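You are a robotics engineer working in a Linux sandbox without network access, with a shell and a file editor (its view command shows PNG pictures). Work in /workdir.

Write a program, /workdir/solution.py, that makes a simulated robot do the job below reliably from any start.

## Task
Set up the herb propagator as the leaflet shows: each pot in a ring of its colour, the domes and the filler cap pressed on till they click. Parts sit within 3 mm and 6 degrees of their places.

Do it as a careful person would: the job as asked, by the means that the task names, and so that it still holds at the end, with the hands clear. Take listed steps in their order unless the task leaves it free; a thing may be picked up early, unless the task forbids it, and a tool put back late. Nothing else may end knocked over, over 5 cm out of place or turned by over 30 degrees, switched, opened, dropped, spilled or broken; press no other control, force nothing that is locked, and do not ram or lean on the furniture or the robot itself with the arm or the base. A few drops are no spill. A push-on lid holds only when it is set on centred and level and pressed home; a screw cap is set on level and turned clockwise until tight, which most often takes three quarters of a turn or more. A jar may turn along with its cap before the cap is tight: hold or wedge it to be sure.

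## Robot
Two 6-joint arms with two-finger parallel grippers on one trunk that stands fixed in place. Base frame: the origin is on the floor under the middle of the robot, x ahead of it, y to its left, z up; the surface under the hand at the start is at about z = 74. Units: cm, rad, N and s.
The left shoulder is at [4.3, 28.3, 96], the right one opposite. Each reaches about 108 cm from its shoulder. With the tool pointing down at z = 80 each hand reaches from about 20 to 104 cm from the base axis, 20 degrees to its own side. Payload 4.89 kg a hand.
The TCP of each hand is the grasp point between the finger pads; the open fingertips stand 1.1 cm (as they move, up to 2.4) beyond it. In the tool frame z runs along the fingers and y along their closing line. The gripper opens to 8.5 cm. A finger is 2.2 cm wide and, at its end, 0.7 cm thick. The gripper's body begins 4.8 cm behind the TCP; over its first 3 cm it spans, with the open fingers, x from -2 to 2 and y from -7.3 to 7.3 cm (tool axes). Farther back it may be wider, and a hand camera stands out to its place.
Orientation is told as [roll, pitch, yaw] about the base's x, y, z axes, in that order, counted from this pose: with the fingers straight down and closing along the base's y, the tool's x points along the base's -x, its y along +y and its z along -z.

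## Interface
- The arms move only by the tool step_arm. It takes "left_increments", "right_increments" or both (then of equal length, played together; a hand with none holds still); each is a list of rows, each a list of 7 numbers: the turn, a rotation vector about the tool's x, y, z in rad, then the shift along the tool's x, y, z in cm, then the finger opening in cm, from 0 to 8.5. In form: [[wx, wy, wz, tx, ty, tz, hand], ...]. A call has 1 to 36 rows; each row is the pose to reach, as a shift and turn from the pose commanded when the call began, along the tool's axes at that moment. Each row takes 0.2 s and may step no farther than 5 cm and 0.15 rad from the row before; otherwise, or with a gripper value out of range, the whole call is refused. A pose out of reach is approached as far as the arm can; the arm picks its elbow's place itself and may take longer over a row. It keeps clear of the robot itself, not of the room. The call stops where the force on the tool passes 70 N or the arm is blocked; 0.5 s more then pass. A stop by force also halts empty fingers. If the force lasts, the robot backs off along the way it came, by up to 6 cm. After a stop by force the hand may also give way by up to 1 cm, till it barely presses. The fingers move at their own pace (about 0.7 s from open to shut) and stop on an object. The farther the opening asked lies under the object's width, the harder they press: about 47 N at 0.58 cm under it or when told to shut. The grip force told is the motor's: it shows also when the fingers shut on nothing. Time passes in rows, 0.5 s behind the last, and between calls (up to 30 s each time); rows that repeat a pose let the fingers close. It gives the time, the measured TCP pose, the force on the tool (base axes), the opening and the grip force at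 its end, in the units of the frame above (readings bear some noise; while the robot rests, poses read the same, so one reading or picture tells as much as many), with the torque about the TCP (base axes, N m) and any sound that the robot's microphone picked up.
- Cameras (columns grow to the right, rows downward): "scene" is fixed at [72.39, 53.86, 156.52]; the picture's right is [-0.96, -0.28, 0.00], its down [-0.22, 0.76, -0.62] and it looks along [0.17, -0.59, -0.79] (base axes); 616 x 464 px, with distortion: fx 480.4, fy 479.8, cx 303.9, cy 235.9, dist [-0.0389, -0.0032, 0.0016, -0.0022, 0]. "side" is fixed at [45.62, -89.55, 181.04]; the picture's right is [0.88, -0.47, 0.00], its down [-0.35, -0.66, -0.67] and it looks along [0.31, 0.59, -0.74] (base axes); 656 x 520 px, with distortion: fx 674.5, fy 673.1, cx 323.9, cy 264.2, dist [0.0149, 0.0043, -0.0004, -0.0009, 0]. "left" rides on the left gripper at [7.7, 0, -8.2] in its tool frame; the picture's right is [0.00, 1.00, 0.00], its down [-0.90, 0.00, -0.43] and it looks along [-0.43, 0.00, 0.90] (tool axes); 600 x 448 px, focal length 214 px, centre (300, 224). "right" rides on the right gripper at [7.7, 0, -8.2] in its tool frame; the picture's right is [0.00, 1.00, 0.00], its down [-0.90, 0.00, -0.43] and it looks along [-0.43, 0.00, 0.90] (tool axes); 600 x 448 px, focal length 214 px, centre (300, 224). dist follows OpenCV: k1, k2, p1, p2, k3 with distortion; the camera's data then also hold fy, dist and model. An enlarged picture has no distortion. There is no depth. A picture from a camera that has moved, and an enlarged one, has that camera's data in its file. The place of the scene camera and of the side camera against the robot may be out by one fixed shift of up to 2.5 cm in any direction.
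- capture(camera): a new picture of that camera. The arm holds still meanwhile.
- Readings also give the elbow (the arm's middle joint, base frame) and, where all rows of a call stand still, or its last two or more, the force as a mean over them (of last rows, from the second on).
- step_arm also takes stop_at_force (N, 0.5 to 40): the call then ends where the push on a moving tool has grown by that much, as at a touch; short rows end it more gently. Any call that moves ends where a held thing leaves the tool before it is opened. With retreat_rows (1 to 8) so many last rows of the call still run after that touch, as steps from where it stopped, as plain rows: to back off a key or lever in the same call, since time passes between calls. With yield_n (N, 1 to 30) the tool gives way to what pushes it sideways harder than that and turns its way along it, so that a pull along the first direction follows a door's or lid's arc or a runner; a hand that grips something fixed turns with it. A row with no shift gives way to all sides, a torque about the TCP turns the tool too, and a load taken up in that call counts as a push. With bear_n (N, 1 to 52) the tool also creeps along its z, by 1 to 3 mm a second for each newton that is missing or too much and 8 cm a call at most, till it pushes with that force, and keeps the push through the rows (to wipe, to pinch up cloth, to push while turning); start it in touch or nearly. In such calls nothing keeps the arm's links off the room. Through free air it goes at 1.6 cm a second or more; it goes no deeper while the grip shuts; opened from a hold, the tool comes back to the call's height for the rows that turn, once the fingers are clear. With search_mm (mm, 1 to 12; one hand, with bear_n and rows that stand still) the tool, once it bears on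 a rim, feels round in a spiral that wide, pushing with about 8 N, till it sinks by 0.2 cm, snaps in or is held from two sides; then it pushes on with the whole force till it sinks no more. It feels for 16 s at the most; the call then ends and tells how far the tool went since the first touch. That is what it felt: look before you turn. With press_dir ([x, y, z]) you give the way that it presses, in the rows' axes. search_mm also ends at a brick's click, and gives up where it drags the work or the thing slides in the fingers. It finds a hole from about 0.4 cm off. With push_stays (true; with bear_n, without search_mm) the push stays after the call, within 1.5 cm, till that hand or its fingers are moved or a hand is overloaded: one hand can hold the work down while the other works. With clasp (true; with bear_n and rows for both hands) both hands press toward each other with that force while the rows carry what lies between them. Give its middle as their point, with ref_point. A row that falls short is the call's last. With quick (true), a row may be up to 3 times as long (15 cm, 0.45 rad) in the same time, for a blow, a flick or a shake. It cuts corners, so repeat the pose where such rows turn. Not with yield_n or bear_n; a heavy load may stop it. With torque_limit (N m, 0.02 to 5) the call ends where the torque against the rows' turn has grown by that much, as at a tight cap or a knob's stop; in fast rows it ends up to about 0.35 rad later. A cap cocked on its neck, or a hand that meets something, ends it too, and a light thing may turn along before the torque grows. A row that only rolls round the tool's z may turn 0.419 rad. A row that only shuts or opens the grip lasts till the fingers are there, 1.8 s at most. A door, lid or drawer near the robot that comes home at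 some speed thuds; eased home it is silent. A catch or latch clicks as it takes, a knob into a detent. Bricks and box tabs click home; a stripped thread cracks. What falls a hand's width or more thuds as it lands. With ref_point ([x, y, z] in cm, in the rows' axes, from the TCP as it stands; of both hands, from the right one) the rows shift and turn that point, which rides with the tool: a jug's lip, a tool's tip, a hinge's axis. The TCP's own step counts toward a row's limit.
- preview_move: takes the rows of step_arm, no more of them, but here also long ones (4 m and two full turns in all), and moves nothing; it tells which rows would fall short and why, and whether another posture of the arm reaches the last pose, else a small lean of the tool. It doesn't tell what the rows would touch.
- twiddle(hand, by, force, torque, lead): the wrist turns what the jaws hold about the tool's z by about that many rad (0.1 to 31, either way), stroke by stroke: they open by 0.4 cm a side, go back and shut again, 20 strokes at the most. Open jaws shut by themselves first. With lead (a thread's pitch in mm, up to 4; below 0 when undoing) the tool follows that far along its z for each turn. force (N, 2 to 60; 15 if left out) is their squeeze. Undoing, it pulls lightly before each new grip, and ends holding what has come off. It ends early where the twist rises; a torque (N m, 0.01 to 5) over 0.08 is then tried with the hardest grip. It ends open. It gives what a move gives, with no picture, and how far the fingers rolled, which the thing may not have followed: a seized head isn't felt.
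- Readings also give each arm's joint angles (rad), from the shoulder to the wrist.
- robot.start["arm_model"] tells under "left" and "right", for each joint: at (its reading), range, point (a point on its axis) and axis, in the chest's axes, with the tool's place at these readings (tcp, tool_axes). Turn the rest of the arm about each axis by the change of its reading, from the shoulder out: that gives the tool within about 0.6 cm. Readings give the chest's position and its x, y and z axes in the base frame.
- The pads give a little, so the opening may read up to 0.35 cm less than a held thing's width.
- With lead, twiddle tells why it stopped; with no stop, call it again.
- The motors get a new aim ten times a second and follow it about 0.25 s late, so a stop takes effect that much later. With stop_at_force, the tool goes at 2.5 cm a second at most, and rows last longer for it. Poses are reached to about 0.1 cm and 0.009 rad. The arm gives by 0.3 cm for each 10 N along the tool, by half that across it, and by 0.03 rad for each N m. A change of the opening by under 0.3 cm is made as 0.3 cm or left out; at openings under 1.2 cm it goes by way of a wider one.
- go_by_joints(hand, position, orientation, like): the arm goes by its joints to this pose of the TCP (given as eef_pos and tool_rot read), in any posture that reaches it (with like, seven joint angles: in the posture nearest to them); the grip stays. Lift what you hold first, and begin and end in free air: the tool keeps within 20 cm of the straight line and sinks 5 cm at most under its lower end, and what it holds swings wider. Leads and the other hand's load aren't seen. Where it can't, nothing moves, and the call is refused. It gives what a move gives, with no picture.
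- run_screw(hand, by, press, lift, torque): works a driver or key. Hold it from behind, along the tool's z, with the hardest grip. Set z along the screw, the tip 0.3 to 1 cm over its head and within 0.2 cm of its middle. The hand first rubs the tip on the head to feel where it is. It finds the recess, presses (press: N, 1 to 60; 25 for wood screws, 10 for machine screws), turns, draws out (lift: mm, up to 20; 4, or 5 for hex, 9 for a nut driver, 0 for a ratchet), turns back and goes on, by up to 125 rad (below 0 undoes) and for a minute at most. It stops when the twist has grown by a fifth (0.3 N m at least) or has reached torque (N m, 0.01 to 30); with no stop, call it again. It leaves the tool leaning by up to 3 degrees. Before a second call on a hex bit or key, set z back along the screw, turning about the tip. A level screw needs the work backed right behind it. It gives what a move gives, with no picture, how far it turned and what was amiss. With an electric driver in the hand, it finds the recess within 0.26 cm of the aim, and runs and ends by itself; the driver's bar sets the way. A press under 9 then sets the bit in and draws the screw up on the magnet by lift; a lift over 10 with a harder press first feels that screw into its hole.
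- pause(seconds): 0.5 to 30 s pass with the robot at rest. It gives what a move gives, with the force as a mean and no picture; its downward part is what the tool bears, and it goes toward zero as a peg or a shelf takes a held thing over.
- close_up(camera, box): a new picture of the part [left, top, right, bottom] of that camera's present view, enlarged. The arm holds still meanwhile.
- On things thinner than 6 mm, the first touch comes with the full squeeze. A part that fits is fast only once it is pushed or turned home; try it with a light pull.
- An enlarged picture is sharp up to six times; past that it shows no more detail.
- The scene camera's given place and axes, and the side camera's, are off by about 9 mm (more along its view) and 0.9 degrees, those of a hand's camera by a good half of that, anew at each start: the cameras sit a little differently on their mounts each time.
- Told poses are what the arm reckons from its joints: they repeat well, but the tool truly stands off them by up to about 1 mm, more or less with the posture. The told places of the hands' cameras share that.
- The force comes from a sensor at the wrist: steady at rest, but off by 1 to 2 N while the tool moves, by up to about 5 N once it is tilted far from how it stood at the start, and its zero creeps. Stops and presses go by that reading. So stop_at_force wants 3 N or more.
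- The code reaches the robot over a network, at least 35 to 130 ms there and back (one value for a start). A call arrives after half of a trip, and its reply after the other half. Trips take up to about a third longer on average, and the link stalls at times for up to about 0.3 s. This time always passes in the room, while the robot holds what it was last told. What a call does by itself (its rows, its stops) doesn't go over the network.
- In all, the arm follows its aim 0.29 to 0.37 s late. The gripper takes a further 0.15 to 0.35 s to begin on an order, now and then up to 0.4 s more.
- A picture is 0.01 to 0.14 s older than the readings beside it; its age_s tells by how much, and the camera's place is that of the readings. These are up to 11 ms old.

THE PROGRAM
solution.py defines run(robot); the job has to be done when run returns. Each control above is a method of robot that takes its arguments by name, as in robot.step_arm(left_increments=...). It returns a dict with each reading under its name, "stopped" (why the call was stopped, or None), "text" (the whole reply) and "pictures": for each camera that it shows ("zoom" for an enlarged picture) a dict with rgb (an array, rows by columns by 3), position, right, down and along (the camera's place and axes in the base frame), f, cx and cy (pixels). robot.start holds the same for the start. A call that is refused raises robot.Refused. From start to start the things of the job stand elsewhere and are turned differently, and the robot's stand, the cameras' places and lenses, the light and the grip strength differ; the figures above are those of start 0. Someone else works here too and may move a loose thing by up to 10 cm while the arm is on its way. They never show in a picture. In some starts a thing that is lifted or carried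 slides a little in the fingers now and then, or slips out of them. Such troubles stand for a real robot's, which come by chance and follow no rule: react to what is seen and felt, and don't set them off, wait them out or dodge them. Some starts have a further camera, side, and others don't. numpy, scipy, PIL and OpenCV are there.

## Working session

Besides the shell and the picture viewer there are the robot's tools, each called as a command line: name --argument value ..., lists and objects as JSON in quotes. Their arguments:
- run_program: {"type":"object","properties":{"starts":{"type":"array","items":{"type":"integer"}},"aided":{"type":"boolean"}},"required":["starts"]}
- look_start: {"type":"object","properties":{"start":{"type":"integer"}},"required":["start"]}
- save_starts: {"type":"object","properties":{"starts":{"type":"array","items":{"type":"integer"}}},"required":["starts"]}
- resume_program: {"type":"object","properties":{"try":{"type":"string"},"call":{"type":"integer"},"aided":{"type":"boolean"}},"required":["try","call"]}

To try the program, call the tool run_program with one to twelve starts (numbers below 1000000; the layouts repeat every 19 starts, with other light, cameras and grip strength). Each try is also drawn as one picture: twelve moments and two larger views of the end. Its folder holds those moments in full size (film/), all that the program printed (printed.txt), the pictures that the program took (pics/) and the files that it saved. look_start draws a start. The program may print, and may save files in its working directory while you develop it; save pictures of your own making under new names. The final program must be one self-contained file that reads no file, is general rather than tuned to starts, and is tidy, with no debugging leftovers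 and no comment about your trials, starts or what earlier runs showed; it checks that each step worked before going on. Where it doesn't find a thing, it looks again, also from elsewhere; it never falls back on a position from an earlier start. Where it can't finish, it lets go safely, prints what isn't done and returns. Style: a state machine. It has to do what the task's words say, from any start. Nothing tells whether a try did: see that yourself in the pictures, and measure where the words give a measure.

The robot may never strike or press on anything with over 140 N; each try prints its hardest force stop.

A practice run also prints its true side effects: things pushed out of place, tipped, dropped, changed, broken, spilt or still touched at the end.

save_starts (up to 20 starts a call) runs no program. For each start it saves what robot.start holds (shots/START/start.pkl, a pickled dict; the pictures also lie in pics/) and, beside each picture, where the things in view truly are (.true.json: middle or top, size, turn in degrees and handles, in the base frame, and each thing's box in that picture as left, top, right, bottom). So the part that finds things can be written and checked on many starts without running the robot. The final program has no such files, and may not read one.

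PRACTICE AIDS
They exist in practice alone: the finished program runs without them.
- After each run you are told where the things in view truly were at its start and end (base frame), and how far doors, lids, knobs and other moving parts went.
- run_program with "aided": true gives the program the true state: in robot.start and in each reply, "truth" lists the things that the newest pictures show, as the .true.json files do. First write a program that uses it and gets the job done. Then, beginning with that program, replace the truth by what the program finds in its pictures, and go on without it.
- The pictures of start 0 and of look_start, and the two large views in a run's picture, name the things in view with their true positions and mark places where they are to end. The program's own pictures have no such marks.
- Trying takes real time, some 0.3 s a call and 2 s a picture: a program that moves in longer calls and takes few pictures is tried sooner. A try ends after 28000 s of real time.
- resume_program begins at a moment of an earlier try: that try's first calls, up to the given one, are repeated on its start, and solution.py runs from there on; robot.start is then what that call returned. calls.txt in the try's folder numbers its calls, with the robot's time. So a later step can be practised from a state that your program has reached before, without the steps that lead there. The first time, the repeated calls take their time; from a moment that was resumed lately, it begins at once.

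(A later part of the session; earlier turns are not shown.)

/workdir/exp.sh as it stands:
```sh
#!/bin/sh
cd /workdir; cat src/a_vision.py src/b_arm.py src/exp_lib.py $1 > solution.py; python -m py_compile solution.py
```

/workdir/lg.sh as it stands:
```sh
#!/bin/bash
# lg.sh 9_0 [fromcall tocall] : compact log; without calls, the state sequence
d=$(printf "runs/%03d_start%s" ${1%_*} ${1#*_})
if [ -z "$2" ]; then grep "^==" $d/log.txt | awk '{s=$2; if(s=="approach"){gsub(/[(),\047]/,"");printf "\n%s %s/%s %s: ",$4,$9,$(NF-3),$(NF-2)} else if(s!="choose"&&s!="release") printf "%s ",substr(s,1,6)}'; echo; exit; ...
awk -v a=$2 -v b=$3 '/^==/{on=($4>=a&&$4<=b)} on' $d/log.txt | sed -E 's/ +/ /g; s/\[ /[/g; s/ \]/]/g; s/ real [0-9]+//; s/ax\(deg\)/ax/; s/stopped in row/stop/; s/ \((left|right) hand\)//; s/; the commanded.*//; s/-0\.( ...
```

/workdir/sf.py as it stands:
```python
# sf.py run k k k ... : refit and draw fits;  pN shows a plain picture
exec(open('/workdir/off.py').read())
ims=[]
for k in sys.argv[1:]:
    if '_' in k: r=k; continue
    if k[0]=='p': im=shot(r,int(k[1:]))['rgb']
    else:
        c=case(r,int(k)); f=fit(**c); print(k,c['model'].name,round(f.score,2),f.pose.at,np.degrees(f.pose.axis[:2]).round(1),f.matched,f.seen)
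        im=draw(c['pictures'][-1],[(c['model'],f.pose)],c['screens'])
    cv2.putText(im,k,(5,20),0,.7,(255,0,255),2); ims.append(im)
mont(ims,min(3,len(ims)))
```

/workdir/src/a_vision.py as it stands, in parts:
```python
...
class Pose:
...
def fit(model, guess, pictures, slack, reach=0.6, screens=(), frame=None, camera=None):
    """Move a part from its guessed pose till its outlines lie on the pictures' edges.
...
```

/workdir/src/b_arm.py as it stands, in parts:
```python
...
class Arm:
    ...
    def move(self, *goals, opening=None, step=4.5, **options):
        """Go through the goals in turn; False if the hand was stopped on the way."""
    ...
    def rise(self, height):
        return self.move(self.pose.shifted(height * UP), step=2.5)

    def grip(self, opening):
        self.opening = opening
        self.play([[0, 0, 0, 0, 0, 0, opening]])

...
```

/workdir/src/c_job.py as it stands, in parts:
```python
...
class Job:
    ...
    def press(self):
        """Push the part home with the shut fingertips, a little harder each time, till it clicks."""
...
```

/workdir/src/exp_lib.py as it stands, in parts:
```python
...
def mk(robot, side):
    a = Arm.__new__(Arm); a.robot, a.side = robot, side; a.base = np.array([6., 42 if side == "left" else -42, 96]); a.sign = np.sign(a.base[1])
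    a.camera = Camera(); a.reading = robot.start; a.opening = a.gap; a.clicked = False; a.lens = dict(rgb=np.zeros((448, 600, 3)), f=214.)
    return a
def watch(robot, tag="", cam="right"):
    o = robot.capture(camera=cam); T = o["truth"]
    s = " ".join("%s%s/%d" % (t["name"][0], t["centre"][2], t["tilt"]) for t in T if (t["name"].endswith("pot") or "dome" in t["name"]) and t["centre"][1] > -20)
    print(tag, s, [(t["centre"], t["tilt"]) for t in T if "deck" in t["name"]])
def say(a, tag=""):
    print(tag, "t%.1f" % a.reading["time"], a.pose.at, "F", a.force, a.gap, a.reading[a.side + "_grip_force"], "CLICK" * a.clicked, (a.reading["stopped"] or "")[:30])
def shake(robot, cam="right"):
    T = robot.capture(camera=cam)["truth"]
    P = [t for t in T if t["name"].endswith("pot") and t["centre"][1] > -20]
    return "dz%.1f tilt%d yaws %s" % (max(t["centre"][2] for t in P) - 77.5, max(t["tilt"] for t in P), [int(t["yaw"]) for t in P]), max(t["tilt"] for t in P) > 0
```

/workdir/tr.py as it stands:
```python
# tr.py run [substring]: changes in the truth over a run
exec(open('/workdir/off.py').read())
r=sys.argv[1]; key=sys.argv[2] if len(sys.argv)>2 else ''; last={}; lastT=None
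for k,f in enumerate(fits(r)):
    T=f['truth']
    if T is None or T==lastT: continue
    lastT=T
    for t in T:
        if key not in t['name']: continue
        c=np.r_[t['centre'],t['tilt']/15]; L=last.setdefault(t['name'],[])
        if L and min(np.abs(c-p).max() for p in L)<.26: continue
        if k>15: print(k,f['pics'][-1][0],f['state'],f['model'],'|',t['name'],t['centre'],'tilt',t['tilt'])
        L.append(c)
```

resume_program --try "009_start1" --call 182 --aided true

```text
start 1: the program ran to its end; ended at 309 s after 21 calls; force stops 0; side effects: pp pot4 on the floor; picture: runs/013_start1/film.png
truly, at the start (base frame, cm): propagator trough middle [83.0, -3.2, 76.1], turned -90.0 degrees; gauge tube middle [83.0, 19.3, 78.2], turned -90.0 degrees; red-tipped float middle [76.0, 19.3, 79.3], turned -90.0 degrees; pot deck middle [88.5, 32.5, 75.8], turned 0.0 degrees; orange basil pot middle [102.0, -33.2, 77.1], turned -27.0 degrees; orange basil pot middle [91.3, -33.5, 77.1], turned -90.0 degrees; yellow parsley pot middle [94.2, -41.1, 77.1], turned -119.0 degrees; yellow parsley pot middle [98.9, -24.9, 77.1], turned -90.0 degrees; purple chive pot middle [107.5, -49.5, 76.7], turned 66.0 degrees; purple chive pot middle [84.6, -49.4, 76.7], turned 55.0 degrees; clear dome middle [83.7, -24.9, 76.8], turned -90.0 degrees; clear dome middle [83.7, -33.5, 76.8], turned -90.0 degrees; blue filler cap middle [90.0, 19.3, 75.6], turned -90.0 degrees; clear dome middle [83.7, -42.1, 76.8], turned -90.0 degrees; clear dome middle [76.1, -24.9, 76.8], turned -90.0 degrees; clear dome middle [76.1, -33.5, 76.8], turned -90.0 degrees
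truly, at the end (base frame, cm): propagator trough middle [82.5, -3.4, 76.1], turned -91.0 degrees; gauge tube middle [83.0, 19.3, 78.2], turned -90.0 degrees; red-tipped float middle [76.0, 19.3, 79.3], turned -90.0 degrees; pot deck middle [82.5, -3.4, 78.8], turned -91.0 degrees; orange basil pot middle [79.1, 7.0, 77.5], turned 62.0 degrees; orange basil pot middle [86.2, 6.9, 77.5], turned -59.0 degrees; yellow parsley pot middle [128.8, 20.3, 76.2], turned -55.0 degrees; yellow parsley pot middle [78.9, -0.5, 77.5], turned 17.0 degrees; purple chive pot middle [20.6, 18.5, 2.2], turned 159.0 degrees; purple chive pot middle [86.0, -8.3, 77.5], turned 33.0 degrees; clear dome middle [83.7, -24.9, 76.8], turned -90.0 degrees; clear dome middle [83.7, -33.5, 76.8], turned -90.0 degrees; blue filler cap middle [78.7, -15.1, 78.2], turned -83.0 degrees; clear dome middle [83.7, -42.1, 76.8], turned -90.0 degrees; clear dome middle [76.1, -24.9, 76.8], turned -90.0 degrees; clear dome middle [76.1, -33.5, 76.8], turned -90.0 degrees
dz0.0 tilt0 yaws [3, -54, -93, 19, 90, -25] t296.6 [86.08  6.45 83.33] F [-0.4 -0.5  0.5] 4.87 24.5  
dz0.0 tilt0 yaws [3, -54, -93, 19, 90, -25] t297.8 [86.02  6.58 83.06] F [ 0.1 -0.7  0. ] 4.87 24.4  
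dz0.0 tilt0 yaws [3, -54, -93, 19, 90, -25] t298.9 [86.08  6.48 83.06] F [ 0.  -0.6  0.3] 4.87 24.4  
dz0.6 tilt10 yaws [-17, -58, -102, 34, 122, -55] t300.1 [86.07  6.52 82.87] F [ 0.1 -0.4  0.5] 4.87 24.2  
dz5.1 tilt83 yaws [50, -64, -59, 1, -165, -37] t301.4 [86.02  6.49 82.77] F [ 1.4 -0.6  0.5] 4.85 24.2 CLICK 
dz0.5 tilt105 yaws [68, -64, -55, 36, 155, -26] t302.5 [86.02  6.53 82.77] F [ 0.2 -1.   0.2] 4.85 22.7 CLICK 
dz0.0 tilt75 yaws [62, -59, 44, 17, 159, 33]
dz0.0 tilt75 yaws [62, -59, -157, 17, 159, 33]
dz0.0 tilt77 yaws [62, -59, -55, 17, 159, 33]
 o77.5/0 o77.5/0 y76.2/77 y77.5/0 p2.2/75 p77.5/0 [([82.5, -3.4, 78.8], 0)]
```

```bash
cd /workdir && cat > dm.py <<'E'
import re,sys,glob
import numpy as np
for r in sys.argv[1:]:
    d=glob.glob(f'runs/{int(r.split("_")[0]):03d}_start{r.split("_")[1]}')[0]; st=None; out=''; dome=False
    for l in open(d+'/log.txt'):
        if l.startswith('=='): st=l.split()[1]; dome="'dome'" in l; first=True; continue
        if not dome: continue
        m=re.match(r'\s+#(\d+) \d+s . \d+rows \[(.*?)\] \[(.*?)\] F \[(.*?)\] gap ([\d.]+) ([\d.]+)',l)
        f=re.match(r'\s+fit(\d+) (\w+) .*? s[\d.]+ \[(.*?)\] d \[(.*?)\] ax\(deg\) \[(.*?)\]',l)
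        if m:
            z=float(m[2].split()[2])
            if st in('carry','align'): z0=z
            if st=='insert' and first: out+=f'\n  #{m[1]} foot {zd-z0+z:.2f} F[{m[4]}] gap {m[5]} g{m[6]} ax[{ax}]'+' SNAP'*('snap' in l); first=False
            if st=='press' and 'snap' in l: out+=f' snap@{m[4].split(",")[2]}'
        if f and st=='align' and f[2]=='dome': zd=float(f[3].split()[2]); ax=' '.join(f[5].split())
        if f and st=='check': out+=f' fit{f[1]} d[{" ".join(f[4].split())}]' if f[2]=='deck' else f' z{f[3].split()[2]}'
    print(r,'\n'.join(out.split('\n')[:7 if r in('8_2','9_5','9_12') else 5]))
E
python dm.py 8_2 9_5 9_12 9_3 9_7 9_8
```

```text
8_2 
  #195 foot 79.69 F[-0.2, 0.6, 2.5] gap 4.85 g17.2 ax[0.3 -0.1] fit150 d[-0.01 0. -0.08] z79.61 snap@ 28.8
  #216 foot 79.72 F[-0.2, 0.7, 0.3] gap 4.92 g20.4 ax[0.2 0.6] fit163 d[0.05 -0.02 -0.11] z79.56 snap@ 28.1
  #237 foot 79.51 F[-0.4, 0.6, 2.0] gap 4.87 g21.1 ax[1.2 1.1] fit171 d[-0.02 0.01 -0.1] z79.53 snap@ 40.0
  #259 foot 79.62 F[0.9, -0.5, 1.5] gap 4.85 g19.1 ax[0.2 -0.1] fit178 d[-0.03 -0.02 -0.15] z79.54 snap@ 28.1
  #280 foot 79.49 F[-0.6, 0.8, 1.3] gap 4.92 g20.6 ax[0.4 -0.2] fit185 d[0.04 -0.04 -0.07] z79.58 snap@ 41.1
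  #302 foot 79.49 F[-0.2, 0.8, 2.0] gap 4.87 g20.0 ax[0.8 0.4] fit191 d[-0. -0.03 -0.13] z79.52 snap@ 43.0
9_5 
  #253 foot 79.75 F[-0.1, -0.3, 2.3] gap 4.92 g20.4 ax[-0.6 -0.1] fit125 d[-0.01 -0.07 0.07] z79.76 snap@ 27.8
  #274 foot 79.68 F[-1.2, 0.0, 3.0] gap 4.88 g19.9 ax[-0.7 -0.1] fit132 d[-0.06 -0.02 0.04] z79.75 snap@ 27.5
  #295 foot 79.74 F[-0.6, -0.6, 2.3] gap 4.83 g15.9 ax[-0.3 0.1] fit140 d[0.02 -0.04 0.05] z79.73 snap@ 30.7
  #316 foot 79.81 F[0.1, 0.2, 1.6] gap 4.92 g19.7 ax[0.2 -0.] fit146 d[-0.04 -0.09 0.02] z79.73 snap@ 29.6
  #337 foot 79.82 F[0.4, -0.5, 1.6] gap 4.92 g19.4 ax[-0.1 -0.1] fit152 d[-0.02 -0.02 0.04] z79.74 snap@ 40.8
  #360 foot 79.78 F[0.8, -0.1, 1.5] gap 4.83 g16.8 ax[0.6 0.8] fit158 d[-0.01 -0.04 0.04] z79.77 snap@ 16.7
9_12 
  #179 foot 79.85 F[-0.5, -0.1, 1.8] gap 4.83 g16.1 ax[-0.3 0.3] fit97 d[0.01 -0.03 0.03] z79.75 snap@ 28.4
  #200 foot 79.81 F[-0.3, -0.2, 0.9] gap 4.92 g21.4 ax[-0.2 0.2] fit105 d[0.01 0.07 -0.03] z79.71 snap@ 29.9
  #221 foot 79.76 F[-0.6, 0.1, 0.9] gap 4.83 g16.0 ax[-0. -0.3] fit112 d[-0.02 0.03 0.01] z79.72 snap@ 28.5
  #243 foot 79.80 F[-1.2, -0.9, 3.0] gap 4.92 g19.4 ax[-0.2 -0.1] fit118 d[-0.01 -0.01 0.] z79.73 snap@ 30.2
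  #264 foot 79.84 F[-1.3, -1.1, 2.5] gap 4.83 g20.8 ax[-0.2 0.1] fit124 d[0.19 0.12 0.02] z79.74 snap@ 29.3
  #285 foot 79.73 F[-0.3, -1.2, 1.3] gap 4.83 g17.5 ax[0.5 0.5] fit130 d[-0.03 -0.01 0.01] z79.72 snap@ 29.6
9_3 
  #178 foot 79.82 F[-0.5, -0.1, 1.5] gap 4.89 g18.5 ax[0. -0.2] fit99 d[-0. 0.03 -0.05] z79.68 snap@ 26.5
  #199 foot 79.83 F[-0.5, 0.0, 1.0] gap 4.91 g18.2 ax[0.1 -0.1] fit106 d[0.01 0.02 -0.02] z79.72 snap@ 26.6
  #230 foot 79.71 F[-0.3, -0.5, 0.7] gap 4.89 g17.4 ax[0.5 -0.8] fit115 d[-0.01 0.13 -0.03] z79.73 snap@ 28.0
  #254 foot 78.80 F[0.1, -0.3, -1.4] gap 4.76 g10.6 ax[0.9 -0.5] fit123 d[0.01 0.02 -0.02] z79.53
9_7 
  #177 foot 79.69 F[-0.1, -1.2, 0.9] gap 4.88 g20.7 ax[0.3 0.] fit100 d[0.18 -0.09 -0.13] z79.59 snap@ 27.6
  #198 foot 79.63 F[1.0, 0.0, 1.0] gap 4.88 g17.2 ax[-0.4 0.] fit107 d[-0.01 0.01 -0.14] z79.61 snap@ 27.4
  #219 foot 79.63 F[0.3, -0.7, 1.1] gap 4.88 g16.6 ax[-0.1 0.1] fit114 d[-0. -0.03 -0.12] z79.61 snap@ 41.0
  #241 foot 79.64 F[0.7, -0.1, 1.9] gap 4.88 g16.8 ax[-0.3 0.6] fit120 d[0.01 0.01 -0.14] z79.6 snap@ 27.9
9_8 
  #175 foot 79.61 F[0.1, 1.4, 2.8] gap 4.91 g14.1 ax[-0.2 -0.3] fit97 d[-0.01 -0. -0.04] z79.67 snap@ 27.3
  #196 foot 79.69 F[-0.3, 0.6, 0.7] gap 4.84 g13.3 ax[-0.7 -0.1] fit104 d[-0.16 -0.3 -0.01] z79.66 snap@ 27.7
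  #217 foot 79.75 F[0.8, 0.8, 1.5] gap 4.84 g13.6 ax[0.2 0.2] fit111 d[-0.04 0. -0.01] z79.72 snap@ 27.7
  #238 foot 79.72 F[-0.2, 1.0, 1.9] gap 4.91 g15.4 ax[0.3 -0.5] fit117 d[0.02 0.01 -0.03] z79.7 snap@ 28.6
```

```bash
cd /workdir && cat > e1.py <<'E'
def run(robot):
    a = mk(robot, "right"); a.opening = 4.45
    top = a.pose
    a.move(Pose(np.array([86.04, 6.53, 83.15]), top.axes), step=0.5); say(a, shake(robot)[0])
    a.grip(6.15); say(a, shake(robot)[0])
    for k in range(2): robot.pause(seconds=0.5); print(shake(robot)[0])
    a.rise(5); print(shake(robot)[0])
    watch(robot)
E
./exp.sh e1.py
```

```text
(no output)
```

resume_program --try "009_start1" --call 182 --aided true

```text
start 1: the program ran to its end; ended at 301 s after 11 calls; force stops 0; side effects: none; picture: runs/014_start1/film.png
truly, at the start (base frame, cm): propagator trough middle [83.0, -3.2, 76.1], turned -90.0 degrees; gauge tube middle [83.0, 19.3, 78.2], turned -90.0 degrees; red-tipped float middle [76.0, 19.3, 79.3], turned -90.0 degrees; pot deck middle [88.5, 32.5, 75.8], turned 0.0 degrees; orange basil pot middle [102.0, -33.2, 77.1], turned -27.0 degrees; orange basil pot middle [91.3, -33.5, 77.1], turned -90.0 degrees; yellow parsley pot middle [94.2, -41.1, 77.1], turned -119.0 degrees; yellow parsley pot middle [98.9, -24.9, 77.1], turned -90.0 degrees; purple chive pot middle [107.5, -49.5, 76.7], turned 66.0 degrees; purple chive pot middle [84.6, -49.4, 76.7], turned 55.0 degrees; clear dome middle [83.7, -24.9, 76.8], turned -90.0 degrees; clear dome middle [83.7, -33.5, 76.8], turned -90.0 degrees; blue filler cap middle [90.0, 19.3, 75.6], turned -90.0 degrees; clear dome middle [83.7, -42.1, 76.8], turned -90.0 degrees; clear dome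 middle [76.1, -24.9, 76.8], turned -90.0 degrees; clear dome middle [76.1, -33.5, 76.8], turned -90.0 degrees
truly, at the end (base frame, cm): propagator trough middle [83.1, -3.2, 76.1], turned -90.0 degrees; gauge tube middle [83.0, 19.3, 78.2], turned -90.0 degrees; red-tipped float middle [76.0, 19.3, 79.3], turned -90.0 degrees; pot deck middle [83.1, -3.3, 78.8], turned -90.0 degrees; orange basil pot middle [79.4, 7.1, 77.5], turned 3.0 degrees; orange basil pot middle [86.7, 7.1, 77.5], turned -55.0 degrees; yellow parsley pot middle [86.6, -0.5, 77.5], turned -93.0 degrees; yellow parsley pot middle [79.5, -0.5, 77.5], turned 19.0 degrees; purple chive pot middle [79.5, -8.1, 77.5], turned 90.0 degrees; purple chive pot middle [86.7, -8.1, 77.5], turned -25.0 degrees; clear dome middle [83.7, -24.9, 76.8], turned -90.0 degrees; clear dome middle [83.7, -33.5, 76.8], turned -90.0 degrees; blue filler cap middle [79.5, -15.1, 78.2], turned -84.0 degrees; clear dome middle [83.7, -42.1, 76.8], turned -90.0 degrees; clear dome middle [76.1, -24.9, 76.8], turned -90.0 degrees; clear dome middle [76.1, -33.5, 76.8], turned -90.0 degrees
dz0.0 tilt0 yaws [3, -54, -93, 19, 90, -25] t296.6 [86.07  6.48 83.15] F [-0.5 -0.3  0.3] 4.87 24.3  
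dz0.0 tilt0 yaws [3, -55, -93, 19, 90, -25] t297.8 [86.07  6.47 83.15] F [-0.4 -1.   0.7] 6.19 0.1  
dz0.0 tilt0 yaws [3, -55, -93, 19, 90, -25]
dz0.0 tilt0 yaws [3, -55, -93, 19, 90, -25]
dz0.0 tilt0 yaws [3, -55, -93, 19, 90, -25]
 o77.5/0 o77.5/0 y77.5/0 y77.5/0 p77.5/0 p77.5/0 [([83.1, -3.3, 78.8], 0)]
```

```bash
cd /workdir && cat > e1.py <<'E'
def run(robot):
    a = mk(robot, "right"); a.opening = 4.45
    top = a.pose; rng = np.random.default_rng(1); out = []
    def at(z, d=(0, 0)): return Pose(np.array([86.08 + d[0], 6.56 + d[1], z]), top.axes)
    for k in range(14):
        d = rng.uniform(-0.12, 0.12, 2); z = rng.uniform(83.05, 83.35)
        a.move(at(84, d), at(z, d), step=0.5); s0, b0 = shake(robot)
        a.grip(6.15); T = robot.capture(camera="right")["truth"]; s, bad = shake(robot)
        print(k, d, "%.2f" % z, b0, s, [(t["centre"], t["tilt"]) for t in T if "dome" in t["name"] and t["centre"][1] > 0])
        if bad: return
        a.move(at(82.78)); a.grip(4.45); s, bad = shake(robot)
        if bad: print("regrasp", s); return
        a.move(at(84.5), step=0.5); s, bad = shake(robot)
        if bad: print("lift", s); return
E
./exp.sh e1.py
```

```text
(no output)
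```

resume_program --try "009_start1" --call 182 --aided true

```text
start 1: the program ran to its end; ended at 400 s after 140 calls; force stops 0; side effects: pp dome5 is still touched; picture: runs/015_start1/film.png
truly, at the start (base frame, cm): propagator trough middle [83.0, -3.2, 76.1], turned -90.0 degrees; gauge tube middle [83.0, 19.3, 78.2], turned -90.0 degrees; red-tipped float middle [76.0, 19.3, 79.3], turned -90.0 degrees; pot deck middle [88.5, 32.5, 75.8], turned 0.0 degrees; orange basil pot middle [102.0, -33.2, 77.1], turned -27.0 degrees; orange basil pot middle [91.3, -33.5, 77.1], turned -90.0 degrees; yellow parsley pot middle [94.2, -41.1, 77.1], turned -119.0 degrees; yellow parsley pot middle [98.9, -24.9, 77.1], turned -90.0 degrees; purple chive pot middle [107.5, -49.5, 76.7], turned 66.0 degrees; purple chive pot middle [84.6, -49.4, 76.7], turned 55.0 degrees; clear dome middle [83.7, -24.9, 76.8], turned -90.0 degrees; clear dome middle [83.7, -33.5, 76.8], turned -90.0 degrees; blue filler cap middle [90.0, 19.3, 75.6], turned -90.0 degrees; clear dome middle [83.7, -42.1, 76.8], turned -90.0 degrees; clear dome middle [76.1, -24.9, 76.8], turned -90.0 degrees; clear dome middle [76.1, -33.5, 76.8], turned -90.0 degrees
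truly, at the end (base frame, cm): propagator trough middle [83.1, -3.2, 76.1], turned -90.0 degrees; gauge tube middle [83.0, 19.3, 78.2], turned -90.0 degrees; red-tipped float middle [76.0, 19.3, 79.3], turned -90.0 degrees; pot deck middle [83.1, -3.3, 78.8], turned -90.0 degrees; orange basil pot middle [79.4, 7.1, 77.5], turned 3.0 degrees; orange basil pot middle [86.7, 7.1, 77.5], turned -55.0 degrees; yellow parsley pot middle [86.6, -0.5, 77.5], turned -94.0 degrees; yellow parsley pot middle [79.5, -0.5, 77.5], turned 19.0 degrees; purple chive pot middle [79.5, -8.1, 77.5], turned 90.0 degrees; purple chive pot middle [86.7, -8.1, 77.5], turned -25.0 degrees; clear dome middle [83.7, -24.9, 76.8], turned -90.0 degrees; clear dome middle [83.7, -33.5, 76.8], turned -90.0 degrees; blue filler cap middle [79.5, -15.1, 78.2], turned -84.0 degrees; clear dome middle [83.7, -42.1, 76.8], turned -90.0 degrees; clear dome middle [76.1, -24.9, 76.8], turned -90.0 degrees; clear dome middle [76.1, -33.5, 76.8], turned -90.0 degrees
0 [0.   0.11] 83.09 False dz0.0 tilt0 yaws [3, -54, -93, 19, 90, -25] []
1 [ 0.11 -0.05] 83.18 False dz0.0 tilt0 yaws [3, -55, -93, 19, 90, -25] []
2 [ 0.08 -0.02] 83.21 False dz0.0 tilt0 yaws [3, -55, -93, 19, 90, -25] []
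3 [-0.11  0.06] 83.21 False dz0.0 tilt0 yaws [3, -55, -93, 19, 90, -25] []
4 [-0.04  0.07] 83.14 False dz0.0 tilt0 yaws [3, -55, -93, 19, 90, -25] []
5 [-0.01 -0.09] 83.17 False dz0.0 tilt0 yaws [3, -54, -93, 19, 90, -25] []
6 [-0.07 -0.06] 83.28 False dz0.0 tilt0 yaws [3, -54, -93, 19, 90, -25] []
7 [-0.05 -0.  ] 83.34 False dz0.0 tilt0 yaws [3, -54, -93, 19, 90, -25] []
8 [0.11 0.05] 83.21 False dz0.0 tilt0 yaws [3, -55, -93, 19, 90, -25] []
9 [-0.05 -0.08] 83.34 False dz0.0 tilt0 yaws [3, -55, -93, 19, 90, -25] []
10 [ 0.   -0.09] 83.24 False dz0.0 tilt0 yaws [3, -55, -93, 19, 90, -25] []
11 [0.07 0.03] 83.33 False dz0.0 tilt0 yaws [3, -55, -94, 19, 90, -25] []
12 [-0.11  0.01] 83.19 False dz0.0 tilt0 yaws [3, -55, -94, 19, 90, -25] []
13 [-0.11  0.03] 83.31 False dz0.0 tilt0 yaws [3, -55, -94, 19, 90, -25] []
```

```bash
cd /workdir && cat > e1.py <<'E'
def run(robot):
    a = mk(robot, "right"); a.opening = 4.45
    top = a.pose; rng = np.random.default_rng(1); out = []
    def at(z, d=(0, 0)): return Pose(np.array([86.08 + d[0], 6.56 + d[1], z]), top.axes)
    a.move(at(84), at(83.15), step=0.5); a.grip(6.15); a.move(at(82.78)); a.grip(4.45); a.move(at(84.5), step=0.5)
    for k in range(12):
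        d = rng.uniform(-0.12, 0.12, 2) * min(k, 3) / 3
        a.move(at(84, d), at(82.55, d), step=0.5); s, bad = shake(robot); say(a, "%s %s" % (d, s))
        if bad: break
        a.move(at(84.5), step=0.5)
    a.move(at(86)); 
    for k in range(3): robot.pause(seconds=1.5); print(shake(robot)[0])
E
./exp.sh e1.py
```

```text
(no output)
```

resume_program --try "009_start1" --call 182 --aided true

```text
start 1: the program ran to its end; ended at 316 s after 17 calls; force stops 0; side effects: pp dome5 is still touched; picture: runs/016_start1/film.png
truly, at the start (base frame, cm): propagator trough middle [83.0, -3.2, 76.1], turned -90.0 degrees; gauge tube middle [83.0, 19.3, 78.2], turned -90.0 degrees; red-tipped float middle [76.0, 19.3, 79.3], turned -90.0 degrees; pot deck middle [88.5, 32.5, 75.8], turned 0.0 degrees; orange basil pot middle [102.0, -33.2, 77.1], turned -27.0 degrees; orange basil pot middle [91.3, -33.5, 77.1], turned -90.0 degrees; yellow parsley pot middle [94.2, -41.1, 77.1], turned -119.0 degrees; yellow parsley pot middle [98.9, -24.9, 77.1], turned -90.0 degrees; purple chive pot middle [107.5, -49.5, 76.7], turned 66.0 degrees; purple chive pot middle [84.6, -49.4, 76.7], turned 55.0 degrees; clear dome middle [83.7, -24.9, 76.8], turned -90.0 degrees; clear dome middle [83.7, -33.5, 76.8], turned -90.0 degrees; blue filler cap middle [90.0, 19.3, 75.6], turned -90.0 degrees; clear dome middle [83.7, -42.1, 76.8], turned -90.0 degrees; clear dome middle [76.1, -24.9, 76.8], turned -90.0 degrees; clear dome middle [76.1, -33.5, 76.8], turned -90.0 degrees
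truly, at the end (base frame, cm): propagator trough middle [83.7, -1.9, 76.1], turned -91.0 degrees; gauge tube middle [83.0, 19.3, 78.2], turned -90.0 degrees; red-tipped float middle [76.0, 19.3, 79.3], turned -90.0 degrees; pot deck middle [83.7, -1.9, 78.8], turned -91.0 degrees; orange basil pot middle [80.4, 8.5, 77.5], turned -49.0 degrees; orange basil pot middle [87.6, 8.4, 77.5], turned -81.0 degrees; yellow parsley pot middle [87.4, 0.8, 77.6], turned -174.0 degrees; yellow parsley pot middle [80.2, 0.9, 77.7], turned 99.0 degrees; purple chive pot middle [80.0, -6.6, 77.6], turned 116.0 degrees; purple chive pot middle [87.3, -12.8, 79.9], turned 158.0 degrees; clear dome middle [83.7, -24.9, 76.8], turned -90.0 degrees; clear dome middle [83.7, -33.5, 76.8], turned -90.0 degrees; blue filler cap middle [79.9, -13.6, 78.2], turned -85.0 degrees; clear dome middle [83.7, -42.1, 76.8], turned -90.0 degrees; clear dome middle [76.1, -24.9, 76.8], turned -90.0 degrees; clear dome middle [76.1, -33.5, 76.8], turned -90.0 degrees
[0. 0.] dz0.0 tilt0 yaws [3, -54, -93, 19, 90, -25] t304.5 [86.1   6.59 82.76] F [-0.2 -0.2  3.6] 4.87 25.4  
[-0.03  0.04] dz0.3 tilt4 yaws [-12, -57, -113, -36, 101, -17] t308.2 [86.04  6.63 82.68] F [-0.4 -1.1  4.7] 4.87 25.9  
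dz0.3 tilt6 yaws [26, -50, -120, 68, 125, -81]
dz1.8 tilt40 yaws [-6, -57, -151, 81, 146, -144]
dz2.4 tilt78 yaws [-50, -81, -171, 102, 116, 158]
```

```bash
cd /workdir
./lg.sh 9_5 | head -9;  ./lg.sh 9_5 35 50 150 | grep -v "^ #"; ./lg.sh 9_6 | tail -5; ./lg.sh 9_11 | tail -2;  ./lg.sh 9_8 | tail -7
```

```text
find_d find_t 
19 deck/in the: grasp carry align insert carry align insert check 
41 deck/in the: 
44 deck/in the: grasp carry align insert check 
59 deck/in the: 
62 deck/in the: grasp carry align insert check 
77 deck/in the: grasp carry align insert check 
93 deck/in the: grasp carry align insert check 
108 filler/cap in: 
== insert call 37 t 61 ('deck', 'in the trough', 2)
== release call 38 t 64 ('deck', 'in the trough', 2)
== check call 40 t 67 ('deck', 'in the trough', 2)
 fit18 deck p16 s0.98 [84.84 -2.72 78.18] d [0.07 0.01 0.27] ax [-0.1 -1.6] yaw -89.88 ERR [0.04 -0.15 0.03] tilt 2 yaw -90.0 
== choose call 41 t 67 ('deck', 'in the trough', 2)
== approach call 41 t 67 ('deck', 'in the trough', 2)
 grip left cost 1.28 pick [-0.03 0.2 3.05] put [0 0.2 3.05] [84.84 -2.72 78.18]
 fit19 dome p17 s0.85 [83.79 -24.89 74.45] d [0.04 0.11 0.18] ax [0. 0] [48 13]/[48 30] ERR [0.09 0.01 0.05] tilt 0 
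 fit20 dome p17 s0.82 [76.21 -24.96 74.39] d [-0.04 0.04 0.12] ax [0. 0] [47 9]/[48 31] ERR [0.11 -0.06 -0.01] tilt 0 
 fit21 float p17 s0.50 [76.44 18.28 74.26] d [-0.56 1.03 -0.01] ax [0. 0.] [7 38]/[19 65] ERR [0.45 -1.02 -0.09] tilt 0 
 loose: filler cap [90.4 18.9 73.8]; float [75.9 19. 74.1]; gauge tube [83.1 19.1 74.4]; deck [84.8 -2.7 78.2]; dome [83.8 -24.9 74.4]; dome [76.2 -25
== choose call 44 t 69 ('deck', 'in the trough', 2)
== approach call 44 t 69 ('deck', 'in the trough', 2)
 grip left cost 1.28 pick [-0.03 0.2 3.05] put [0 0.2 3.05] [84.84 -2.72 78.18]
 fit22 float p18 s0.49 [76.5 18.22 74.24] d [-0.5 0.97 -0.03] ax [0. 0.] [6 38]/[18 65] ERR [0.5 -1.08 -0.11] tilt 0 
 fit23 deck p19 s0.98 [84.83 -2.72 78.18] d [-0.01 0. 0.01] ax [-0.1 -1.6] yaw -89.89 ERR [0.03 -0.15 0.03] tilt 2 yaw -90.0 
== grasp call 47 t 71 ('deck', 'in the trough', 2)
 fit24 deck p20 s0.98 [84.84 -2.72 78.17] d [0.02 0. -0.01] ax [-0.1 -1.6] yaw -89.89 ERR [0.04 -0.15 0.02] tilt 2 yaw -90.0 
== carry call 50 t 76 ('deck', 'in the trough', 3)
103 purple/back purple: grasp carry align insert check 
118 purple/front purple: grasp carry lost search 
143 orange/back orange: grasp carry align insert check search 
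172 yellow/front yellow: grasp carry align insert check search 
201 orange/front orange: grasp carry align insert check search search search search finish 
175 yellow/front yellow: grasp carry align insert check search 
206 orange/front orange: grasp carry align insert check search search search search finish 
206 dome/front orange: grasp carry align insert check press 
227 dome/back purple: grasp carry align insert check press 
248 dome/front yellow: grasp carry align insert carry align put_ba find_b 
273 dome/front yellow: grasp carry align insert carry align put_ba find_b 
297 dome/front yellow: 
299 dome/front yellow: grasp carry align insert carry align put_ba find_b 
324 dome/front yellow: grasp carry align insert put_ba find_b finish 
```

```bash
cd /workdir && ./lg.sh 9_5 0 31 150 | grep -v "^ #\|loose\|pot\|dome\|float\|tube\|cap"; ./lg.sh 9_5 28 37 150 | grep -A3 "== insert"|grep "#";  ./lg.sh 9_6 121 125 150; grep -B9 -A3 "== lost" runs/009_start11/log.txt | sed -E 's/ +/ /g' | cut -c1-150
```

```text
== find_deck call 0 t 0 None
 fit0 deck p0 s0.99 [88.64 32.91 74.86] d [-0.11 0.16 0.06] ax [0.3 -0.1] yaw -0.17 ERR [0.14 0.41 0.11] tilt 0 yaw 0.0 
 fit1 deck p5 s0.99 [88.59 32.38 74.81] d [-0.05 -0.53 0.01] ax [-0.1 0.1] yaw 0.12 ERR [0.09 -0.11 0.06] tilt 0 yaw 0.0 mount [-0.45 0.3 -0.07]
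== find_trough call 13 t 22 None
 fit2 trough p6 s0.92 [85.03 -3.05 77.86] d [-0.47 0.45 0.05] ax [0.8 0.5] yaw -89.94 ERR [0.01 -0.07 0.07] tilt 0 yaw -90.0 
 fit3 trough p6 s0.15 [78.05 -9.93 78.12] d [-0.95 -2.18 0.31] ax [-0.2 0.2] yaw -3.74 ERR [-6.94 -6.94 0.32] tilt 0 yaw -90.0 
 fit4 trough p6 s0.25 [92.04 -10.26 77.66] d [0.29 -2.51 -0.15] ax [0.4 0] yaw -177.44 ERR [7.03 -7.26 -0.14] tilt 0 yaw -90.0 
 fit5 trough p8 s0.79 [85.1 -3.08 77.81] d [0.07 -0.03 0.] ax [0 0.] yaw -89.89 ERR [0.1 -0.08 0.01] tilt 0 yaw -90.0 
== choose call 19 t 33 None
== approach call 19 t 33 ('deck', 'in the trough', 0)
 grip left cost 1.62 pick [0. 0.2 -1.66] put [0. 0.2 3.06] [88.59 32.38 74.81]
 fit12 deck p10 s0.98 [88.55 32.4 74.8] d [-0.03 0.01 -0.02] ax [0 0.1] yaw 0.11 ERR [0.05 -0.1 0.05] tilt 0 yaw 0.0 
== grasp call 22 t 38 ('deck', 'in the trough', 0)
 fit13 deck p11 s0.98 [88.54 32.38 74.78] d [-0.01 -0.02 -0.01] ax [0 0.1] yaw 0.12 ERR [0.04 -0.12 0.03] tilt 0 yaw 0.0 
== carry call 25 t 44 ('deck', 'in the trough', 1)
== align call 27 t 50 ('deck', 'in the trough', 1)
 fit14 trough p12 s0.65 [84.41 -2.95 77.98] d [-0.69 0.13 0.17] ax [0.1 0] yaw -91.78 ERR [-0.6 0.05 0.18] tilt 0 yaw -90.0 
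 fit15 deck p13 s0.94 [72.08 -3.11 88.58] d [0. -0.01 -0.04] ax [0. 0.1] yaw -89.77 ERR [-0.01 -0.11 -0.07] tilt 0 yaw -90.0 
== insert call 30 t 52 ('deck', 'in the trough', 1)
 #31 55s l 11rows [83.93 -3.84 81.49] [0. 0.2 3.02] F [0.2, -0.6, -1.6] gap 1.96 36.3 ['stop 10: touch
 #32 56s l 2rows [83.85 -3.81 83.82] [0. 0.2 3.02] F [0.1, -0.5, -1.3] gap 1.96 36.4 
 #38 64s l 11rows [84.1 -3.68 81.1] [-0.02 0.29 3.02] F [0.7, -0.8, 1.2] gap 1.96 37.0 ['stop 11: touch
== grasp call 121 t 203 ('purple pot', 'in the front purple ring', 0)
 #122 207s r 15rows [94.34 -49.25 79.69] [0.01 0.2 2.18] F [0.3, -0.7, 0.5] gap 6.12 0.0 
 fit78 purple pot p51 s0.88 [94.57 -49.61 74.13] d [0.03 0.01 0.02] ax [0. 0] [0 21 0 19 29]/[0 25 0 19 29] ERR [0.07 -0.01 0.13] tilt 0 
 #124 209s r 1rows [94.34 -49.26 79.7] [0.01 0.2 2.18] F [0.2, -0.7, 0.6] gap 4.73 17.7 
== carry call 124 t 209 ('purple pot', 'in the front purple ring', 1)
 #125 211s r 5rows [94.33 -49.23 89.05] [0. 0.2 2.18] F [0.6, -1.4, -0.7] gap 4.44 0.1 ['stop 5: the held thing left the tool; the comma']
== lost call 125 t 211 ('purple pot', 'in the front purple ring', 1)
 #126 212s r 1rows [94.33 -49.25 89.04] [0. 0.2 2.18] F [0.5, -1.2, -0.2] gap 8.47 0.2 
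 #127 220s r 36rows [87.88 -50.5 93.06] [0.14 0.35 -2.59] F [0.9, -1.0, 0.4] gap 8.47 0.1 
 #128 222s r 4rows [87.38 -50.54 93.42] [0. 0.4 -2.95] F [0.8, -0.4, 0.0] gap 8.47 0.0 
 fit51 dome p30 s0.85 [ 83.75 -47.02 74.49] d [-0. -0.02 0.18] ax(deg) [-0. 0.] [48 4]/[48 20] ERR [0.05 0.08 0.09] tilt 0 
 fit52 purple pot p31 s0.92 [ 85.04 -54.6 74.18] d [-0.03 0.01 -0.06] ax(deg) [0. 0.] [ 0 38 0 18 30]/[ 0 38 0 18 30] ERR [-0.06 0.1 0.18] tilt 0 
== grasp call 78 t 132 real 202 ('purple pot', 'in the back purple ring', 0)
 #79 137s r 15rows [ 84.63 -54.66 79.83] [-0. 0.2 -2.88] F [1.0, -0.1, 0.1] gap 6.12 0.1 
 fit53 purple pot p32 s0.90 [ 85.04 -54.61 74.17] d [ 0.01 -0.01 -0.01] ax(deg) [0.1 0. ] [ 0 25 0 19 29]/[ 0 26 0 19 29] ERR [-0.05 0.09 0.17] tilt 0
 #81 138s r 1rows [ 84.62 -54.67 79.75] [-0. 0.2 -2.88] F [1.2, -0.3, 0.3] gap 4.76 16.7 
== carry call 81 t 138 real 211 ('purple pot', 'in the back purple ring', 1)
 #82 140s r 5rows [ 84.58 -54.62 88.7 ] [-0. 0.2 -2.88] F [0.9, -0.4, -1.3] gap 4.76 18.0 
 #83 143s r 36rows [ 84.94 -42.4 88.67] [ 0.18 -0.05 -1.27] F [0.5, -0.4, 0.0] gap 4.4 0.1 ['stopped in row 13 (right hand): the held thing left the t
== lost call 83 t 143 real 219 ('purple pot', 'in the back purple ring', 1)
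 #84 144s r 1rows [ 84.95 -42.4 88.67] [ 0.18 -0.05 -1.27] F [0.6, -0.7, -0.3] gap 8.48 0.1 
 #85 148s r 14rows [ 78.18 -44.27 93.39] [-0. 0.4 -2.88] F [1.5, 0.3, -0.8] gap 8.48 0.1 
 fit54 dome p33 s0.87 [ 75.98 -47.02 74.46] d [-0.02 -0.02 0.15] ax(deg) [-0. -0.] [47 0]/[48 0] ERR [-7.42 0.38 0.06] tilt 0 
```

```bash
cd /workdir && ./lg.sh 9_6 | head -7; grep -B4 "== lost" runs/009_start6/log.txt | sed -E 's/ +/ /g' | cut -c1-150 | head -5; python tr.py 9_6 | grep -v align | grep -v "77.5\]"; python tr.py 9_11 purple;  python - <<'E'
import re,glob
for d in sorted(glob.glob('/workdir/runs/00[89]_start*')):
    st=None; o=[]
    for l in open(d+'/log.txt'):
        if l.startswith('=='): st=l.split()[1]; seat=l.split('(')[1][1:8] if '(' in l else ''; continue
        f=re.match(r'\s+fit(\d+) ([\w ]+) p\d+ s([\d.]+) \[(.*?)\] d \[(.*?)\] ax\(deg\) \[(.*?)\].*tilt (\d+)',l)
        if f and st=='align' and f[2][:7]==seat and (max(abs(float(x)) for x in f[5].split())>.2 or int(f[7])>1): o.append(f'{f[1]}{f[2][:4]} s{f[3]} d[{" ".join(f[5].split())}] t{f[7]}')
    if o: print(d[-11:],'; '.join(o[:4]))
E
```

```text
find_d find_t 
19 deck/in the: grasp carry align insert check 
34 filler/cap in: 
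38 filler/cap in: grasp carry align insert check press calibr search 
78 yellow/back yellow: grasp carry lost 
88 yellow/back yellow: grasp carry align insert check 
103 purple/back purple: grasp carry align insert check 
 fit60 yellow pot p33 s0.89 [ 91.35 -42.14 74.51] d [-0. 0.01 -0.01] ax(deg) [0. 0.] [ 0 25 0 20 27]/[ 0 25 0 20 28] ERR [ 0.05 -0.04 0.11] tilt 0 
 #84 147s r 1rows [ 90.91 -42.23 80.15] [ 0. 0.2 -2.96] F [-0.4, -0.4, 0.6] gap 4.73 17.6 
== carry call 84 t 147 real 214 ('yellow pot', 'in the back yellow ring', 1)
 #85 148s r 5rows [ 90.91 -42.23 88.12] [ 0.01 0.21 -2.96] F [0.0, -0.4, 0.0] gap 4.44 0.1 ['stopped in row 5 (right hand): the held thing left the to
== lost call 85 t 148 real 217 ('yellow pot', 'in the back yellow ring', 1)
16 p14 check deck | pot deck [84.5, -2.8, 78.8] tilt 0
23 p21 check deck | blue filler cap [81.0, -14.7, 78.3] tilt 0
61 p34 lost yellow pot | yellow parsley pot [91.6, -41.4, 77.1] tilt 0
79 p59 search orange pot | purple chive pot [93.1, -50.1, 76.2] tilt 75
54 p33 lost dome | purple chive pot [93.5, -32.0, 77.1] tilt 180
57 p37 align deck | purple chive pot [86.3, -13.2, 82.3] tilt 0
59 p39 check deck | purple chive pot [86.5, -13.1, 77.5] tilt 0
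/008_start2 103yell s0.68 d[-0.03 -0.02 0.3] t0; 126oran s0.66 d[-0.02 -0.03 0.25] t0
/008_start5 132purp s0.86 d[0.11 -0.08 -0.42] t0; 142purp s0.85 d[-0. -0. -0.] t2; 144purp s0.85 d[-0. 0. 0.01] t2; 146purp s0.84 d[0.01 -0. -0.01] t2
009_start11 76yell s0.86 d[0.02 0.02 -0.24] t0; 83yell s0.91 d[-0.11 0.04 -0.61] t1
/009_start5 83yell s0.85 d[-0.01 -0.01 -0.37] t0
/009_start6 90yell s0.85 d[-0.05 0.04 -0.37] t1
```

```bash
cd /workdir
python sf.py 9_5 14 5 | cut -c1-120; python - <<'E'
import re,glob
for d in sorted(glob.glob('/workdir/runs/009_start*')):
    o=[]
    for l in open(d+'/log.txt'):
        f=re.match(r'\s+fit(\d+) trough p(\d+) s([\d.]+) .*yaw ([-\d.]+) ERR \[(.*?)\] tilt \d+ yaw ([-\d.]+)',l)
        if f and float(f[3])>.5 and int(f[2])>6: o.append(f's{f[3]} [{" ".join(f[5].split()[:2])}] {float(f[4])-float(f[6]):.1f}')
    print(d[-2:],'; '.join(o[:3]))
E
```

```text
14 trough 0.65 [84.406 -2.95  77.983] [ 0.1 -0. ] [42.] [59.]
5 trough 0.79 [85.097 -3.084 77.814] [-0.  0.] [305.] [378.]
t0 s0.89 [0.04 -0.17] -0.3; s0.90 [0.12 -0.09] -0.2
t1 s0.71 [0.13 0.09] 0.7; s0.92 [0.05 0.11] 0.7
10 s0.89 [0.13 0.22] 0.4; s0.91 [-0.1 0.42] 0.5
11 s0.70 [0.08 0.06] -0.5; s0.92 [-0.02 -0.02] -0.5
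12 s0.80 [0.12 -0.18] -0.2; s0.87 [0.06 -0.19] -0.0
t3 s0.71 [-0.01 0.09] -0.1; s0.90 [-0.19 -0.01] -0.0
t4 s0.78 [0.07 0.18] 0.3; s0.81 [-0.09 0.06] 0.5
t5 s0.79 [0.1 -0.08] 0.1; s0.65 [-0.6 0.05] -1.8; s0.82 [-0.23 0.17] -0.0
t6 s0.77 [0.12 -0.] -0.4; s0.87 [-0. -0.12] -1.1
t7 s0.78 [0.13 -0.13] -0.1; s0.87 [0.09 -0.09] 0.1
t8 s0.92 [0. -0.] -0.3; s0.87 [-0.23 0.03] -0.3
t9 s0.85 [0.02 0.11] -0.3; s0.66 [-0.04 0.15] -2.5; s0.86 [-0.09 0.2] -0.5
```

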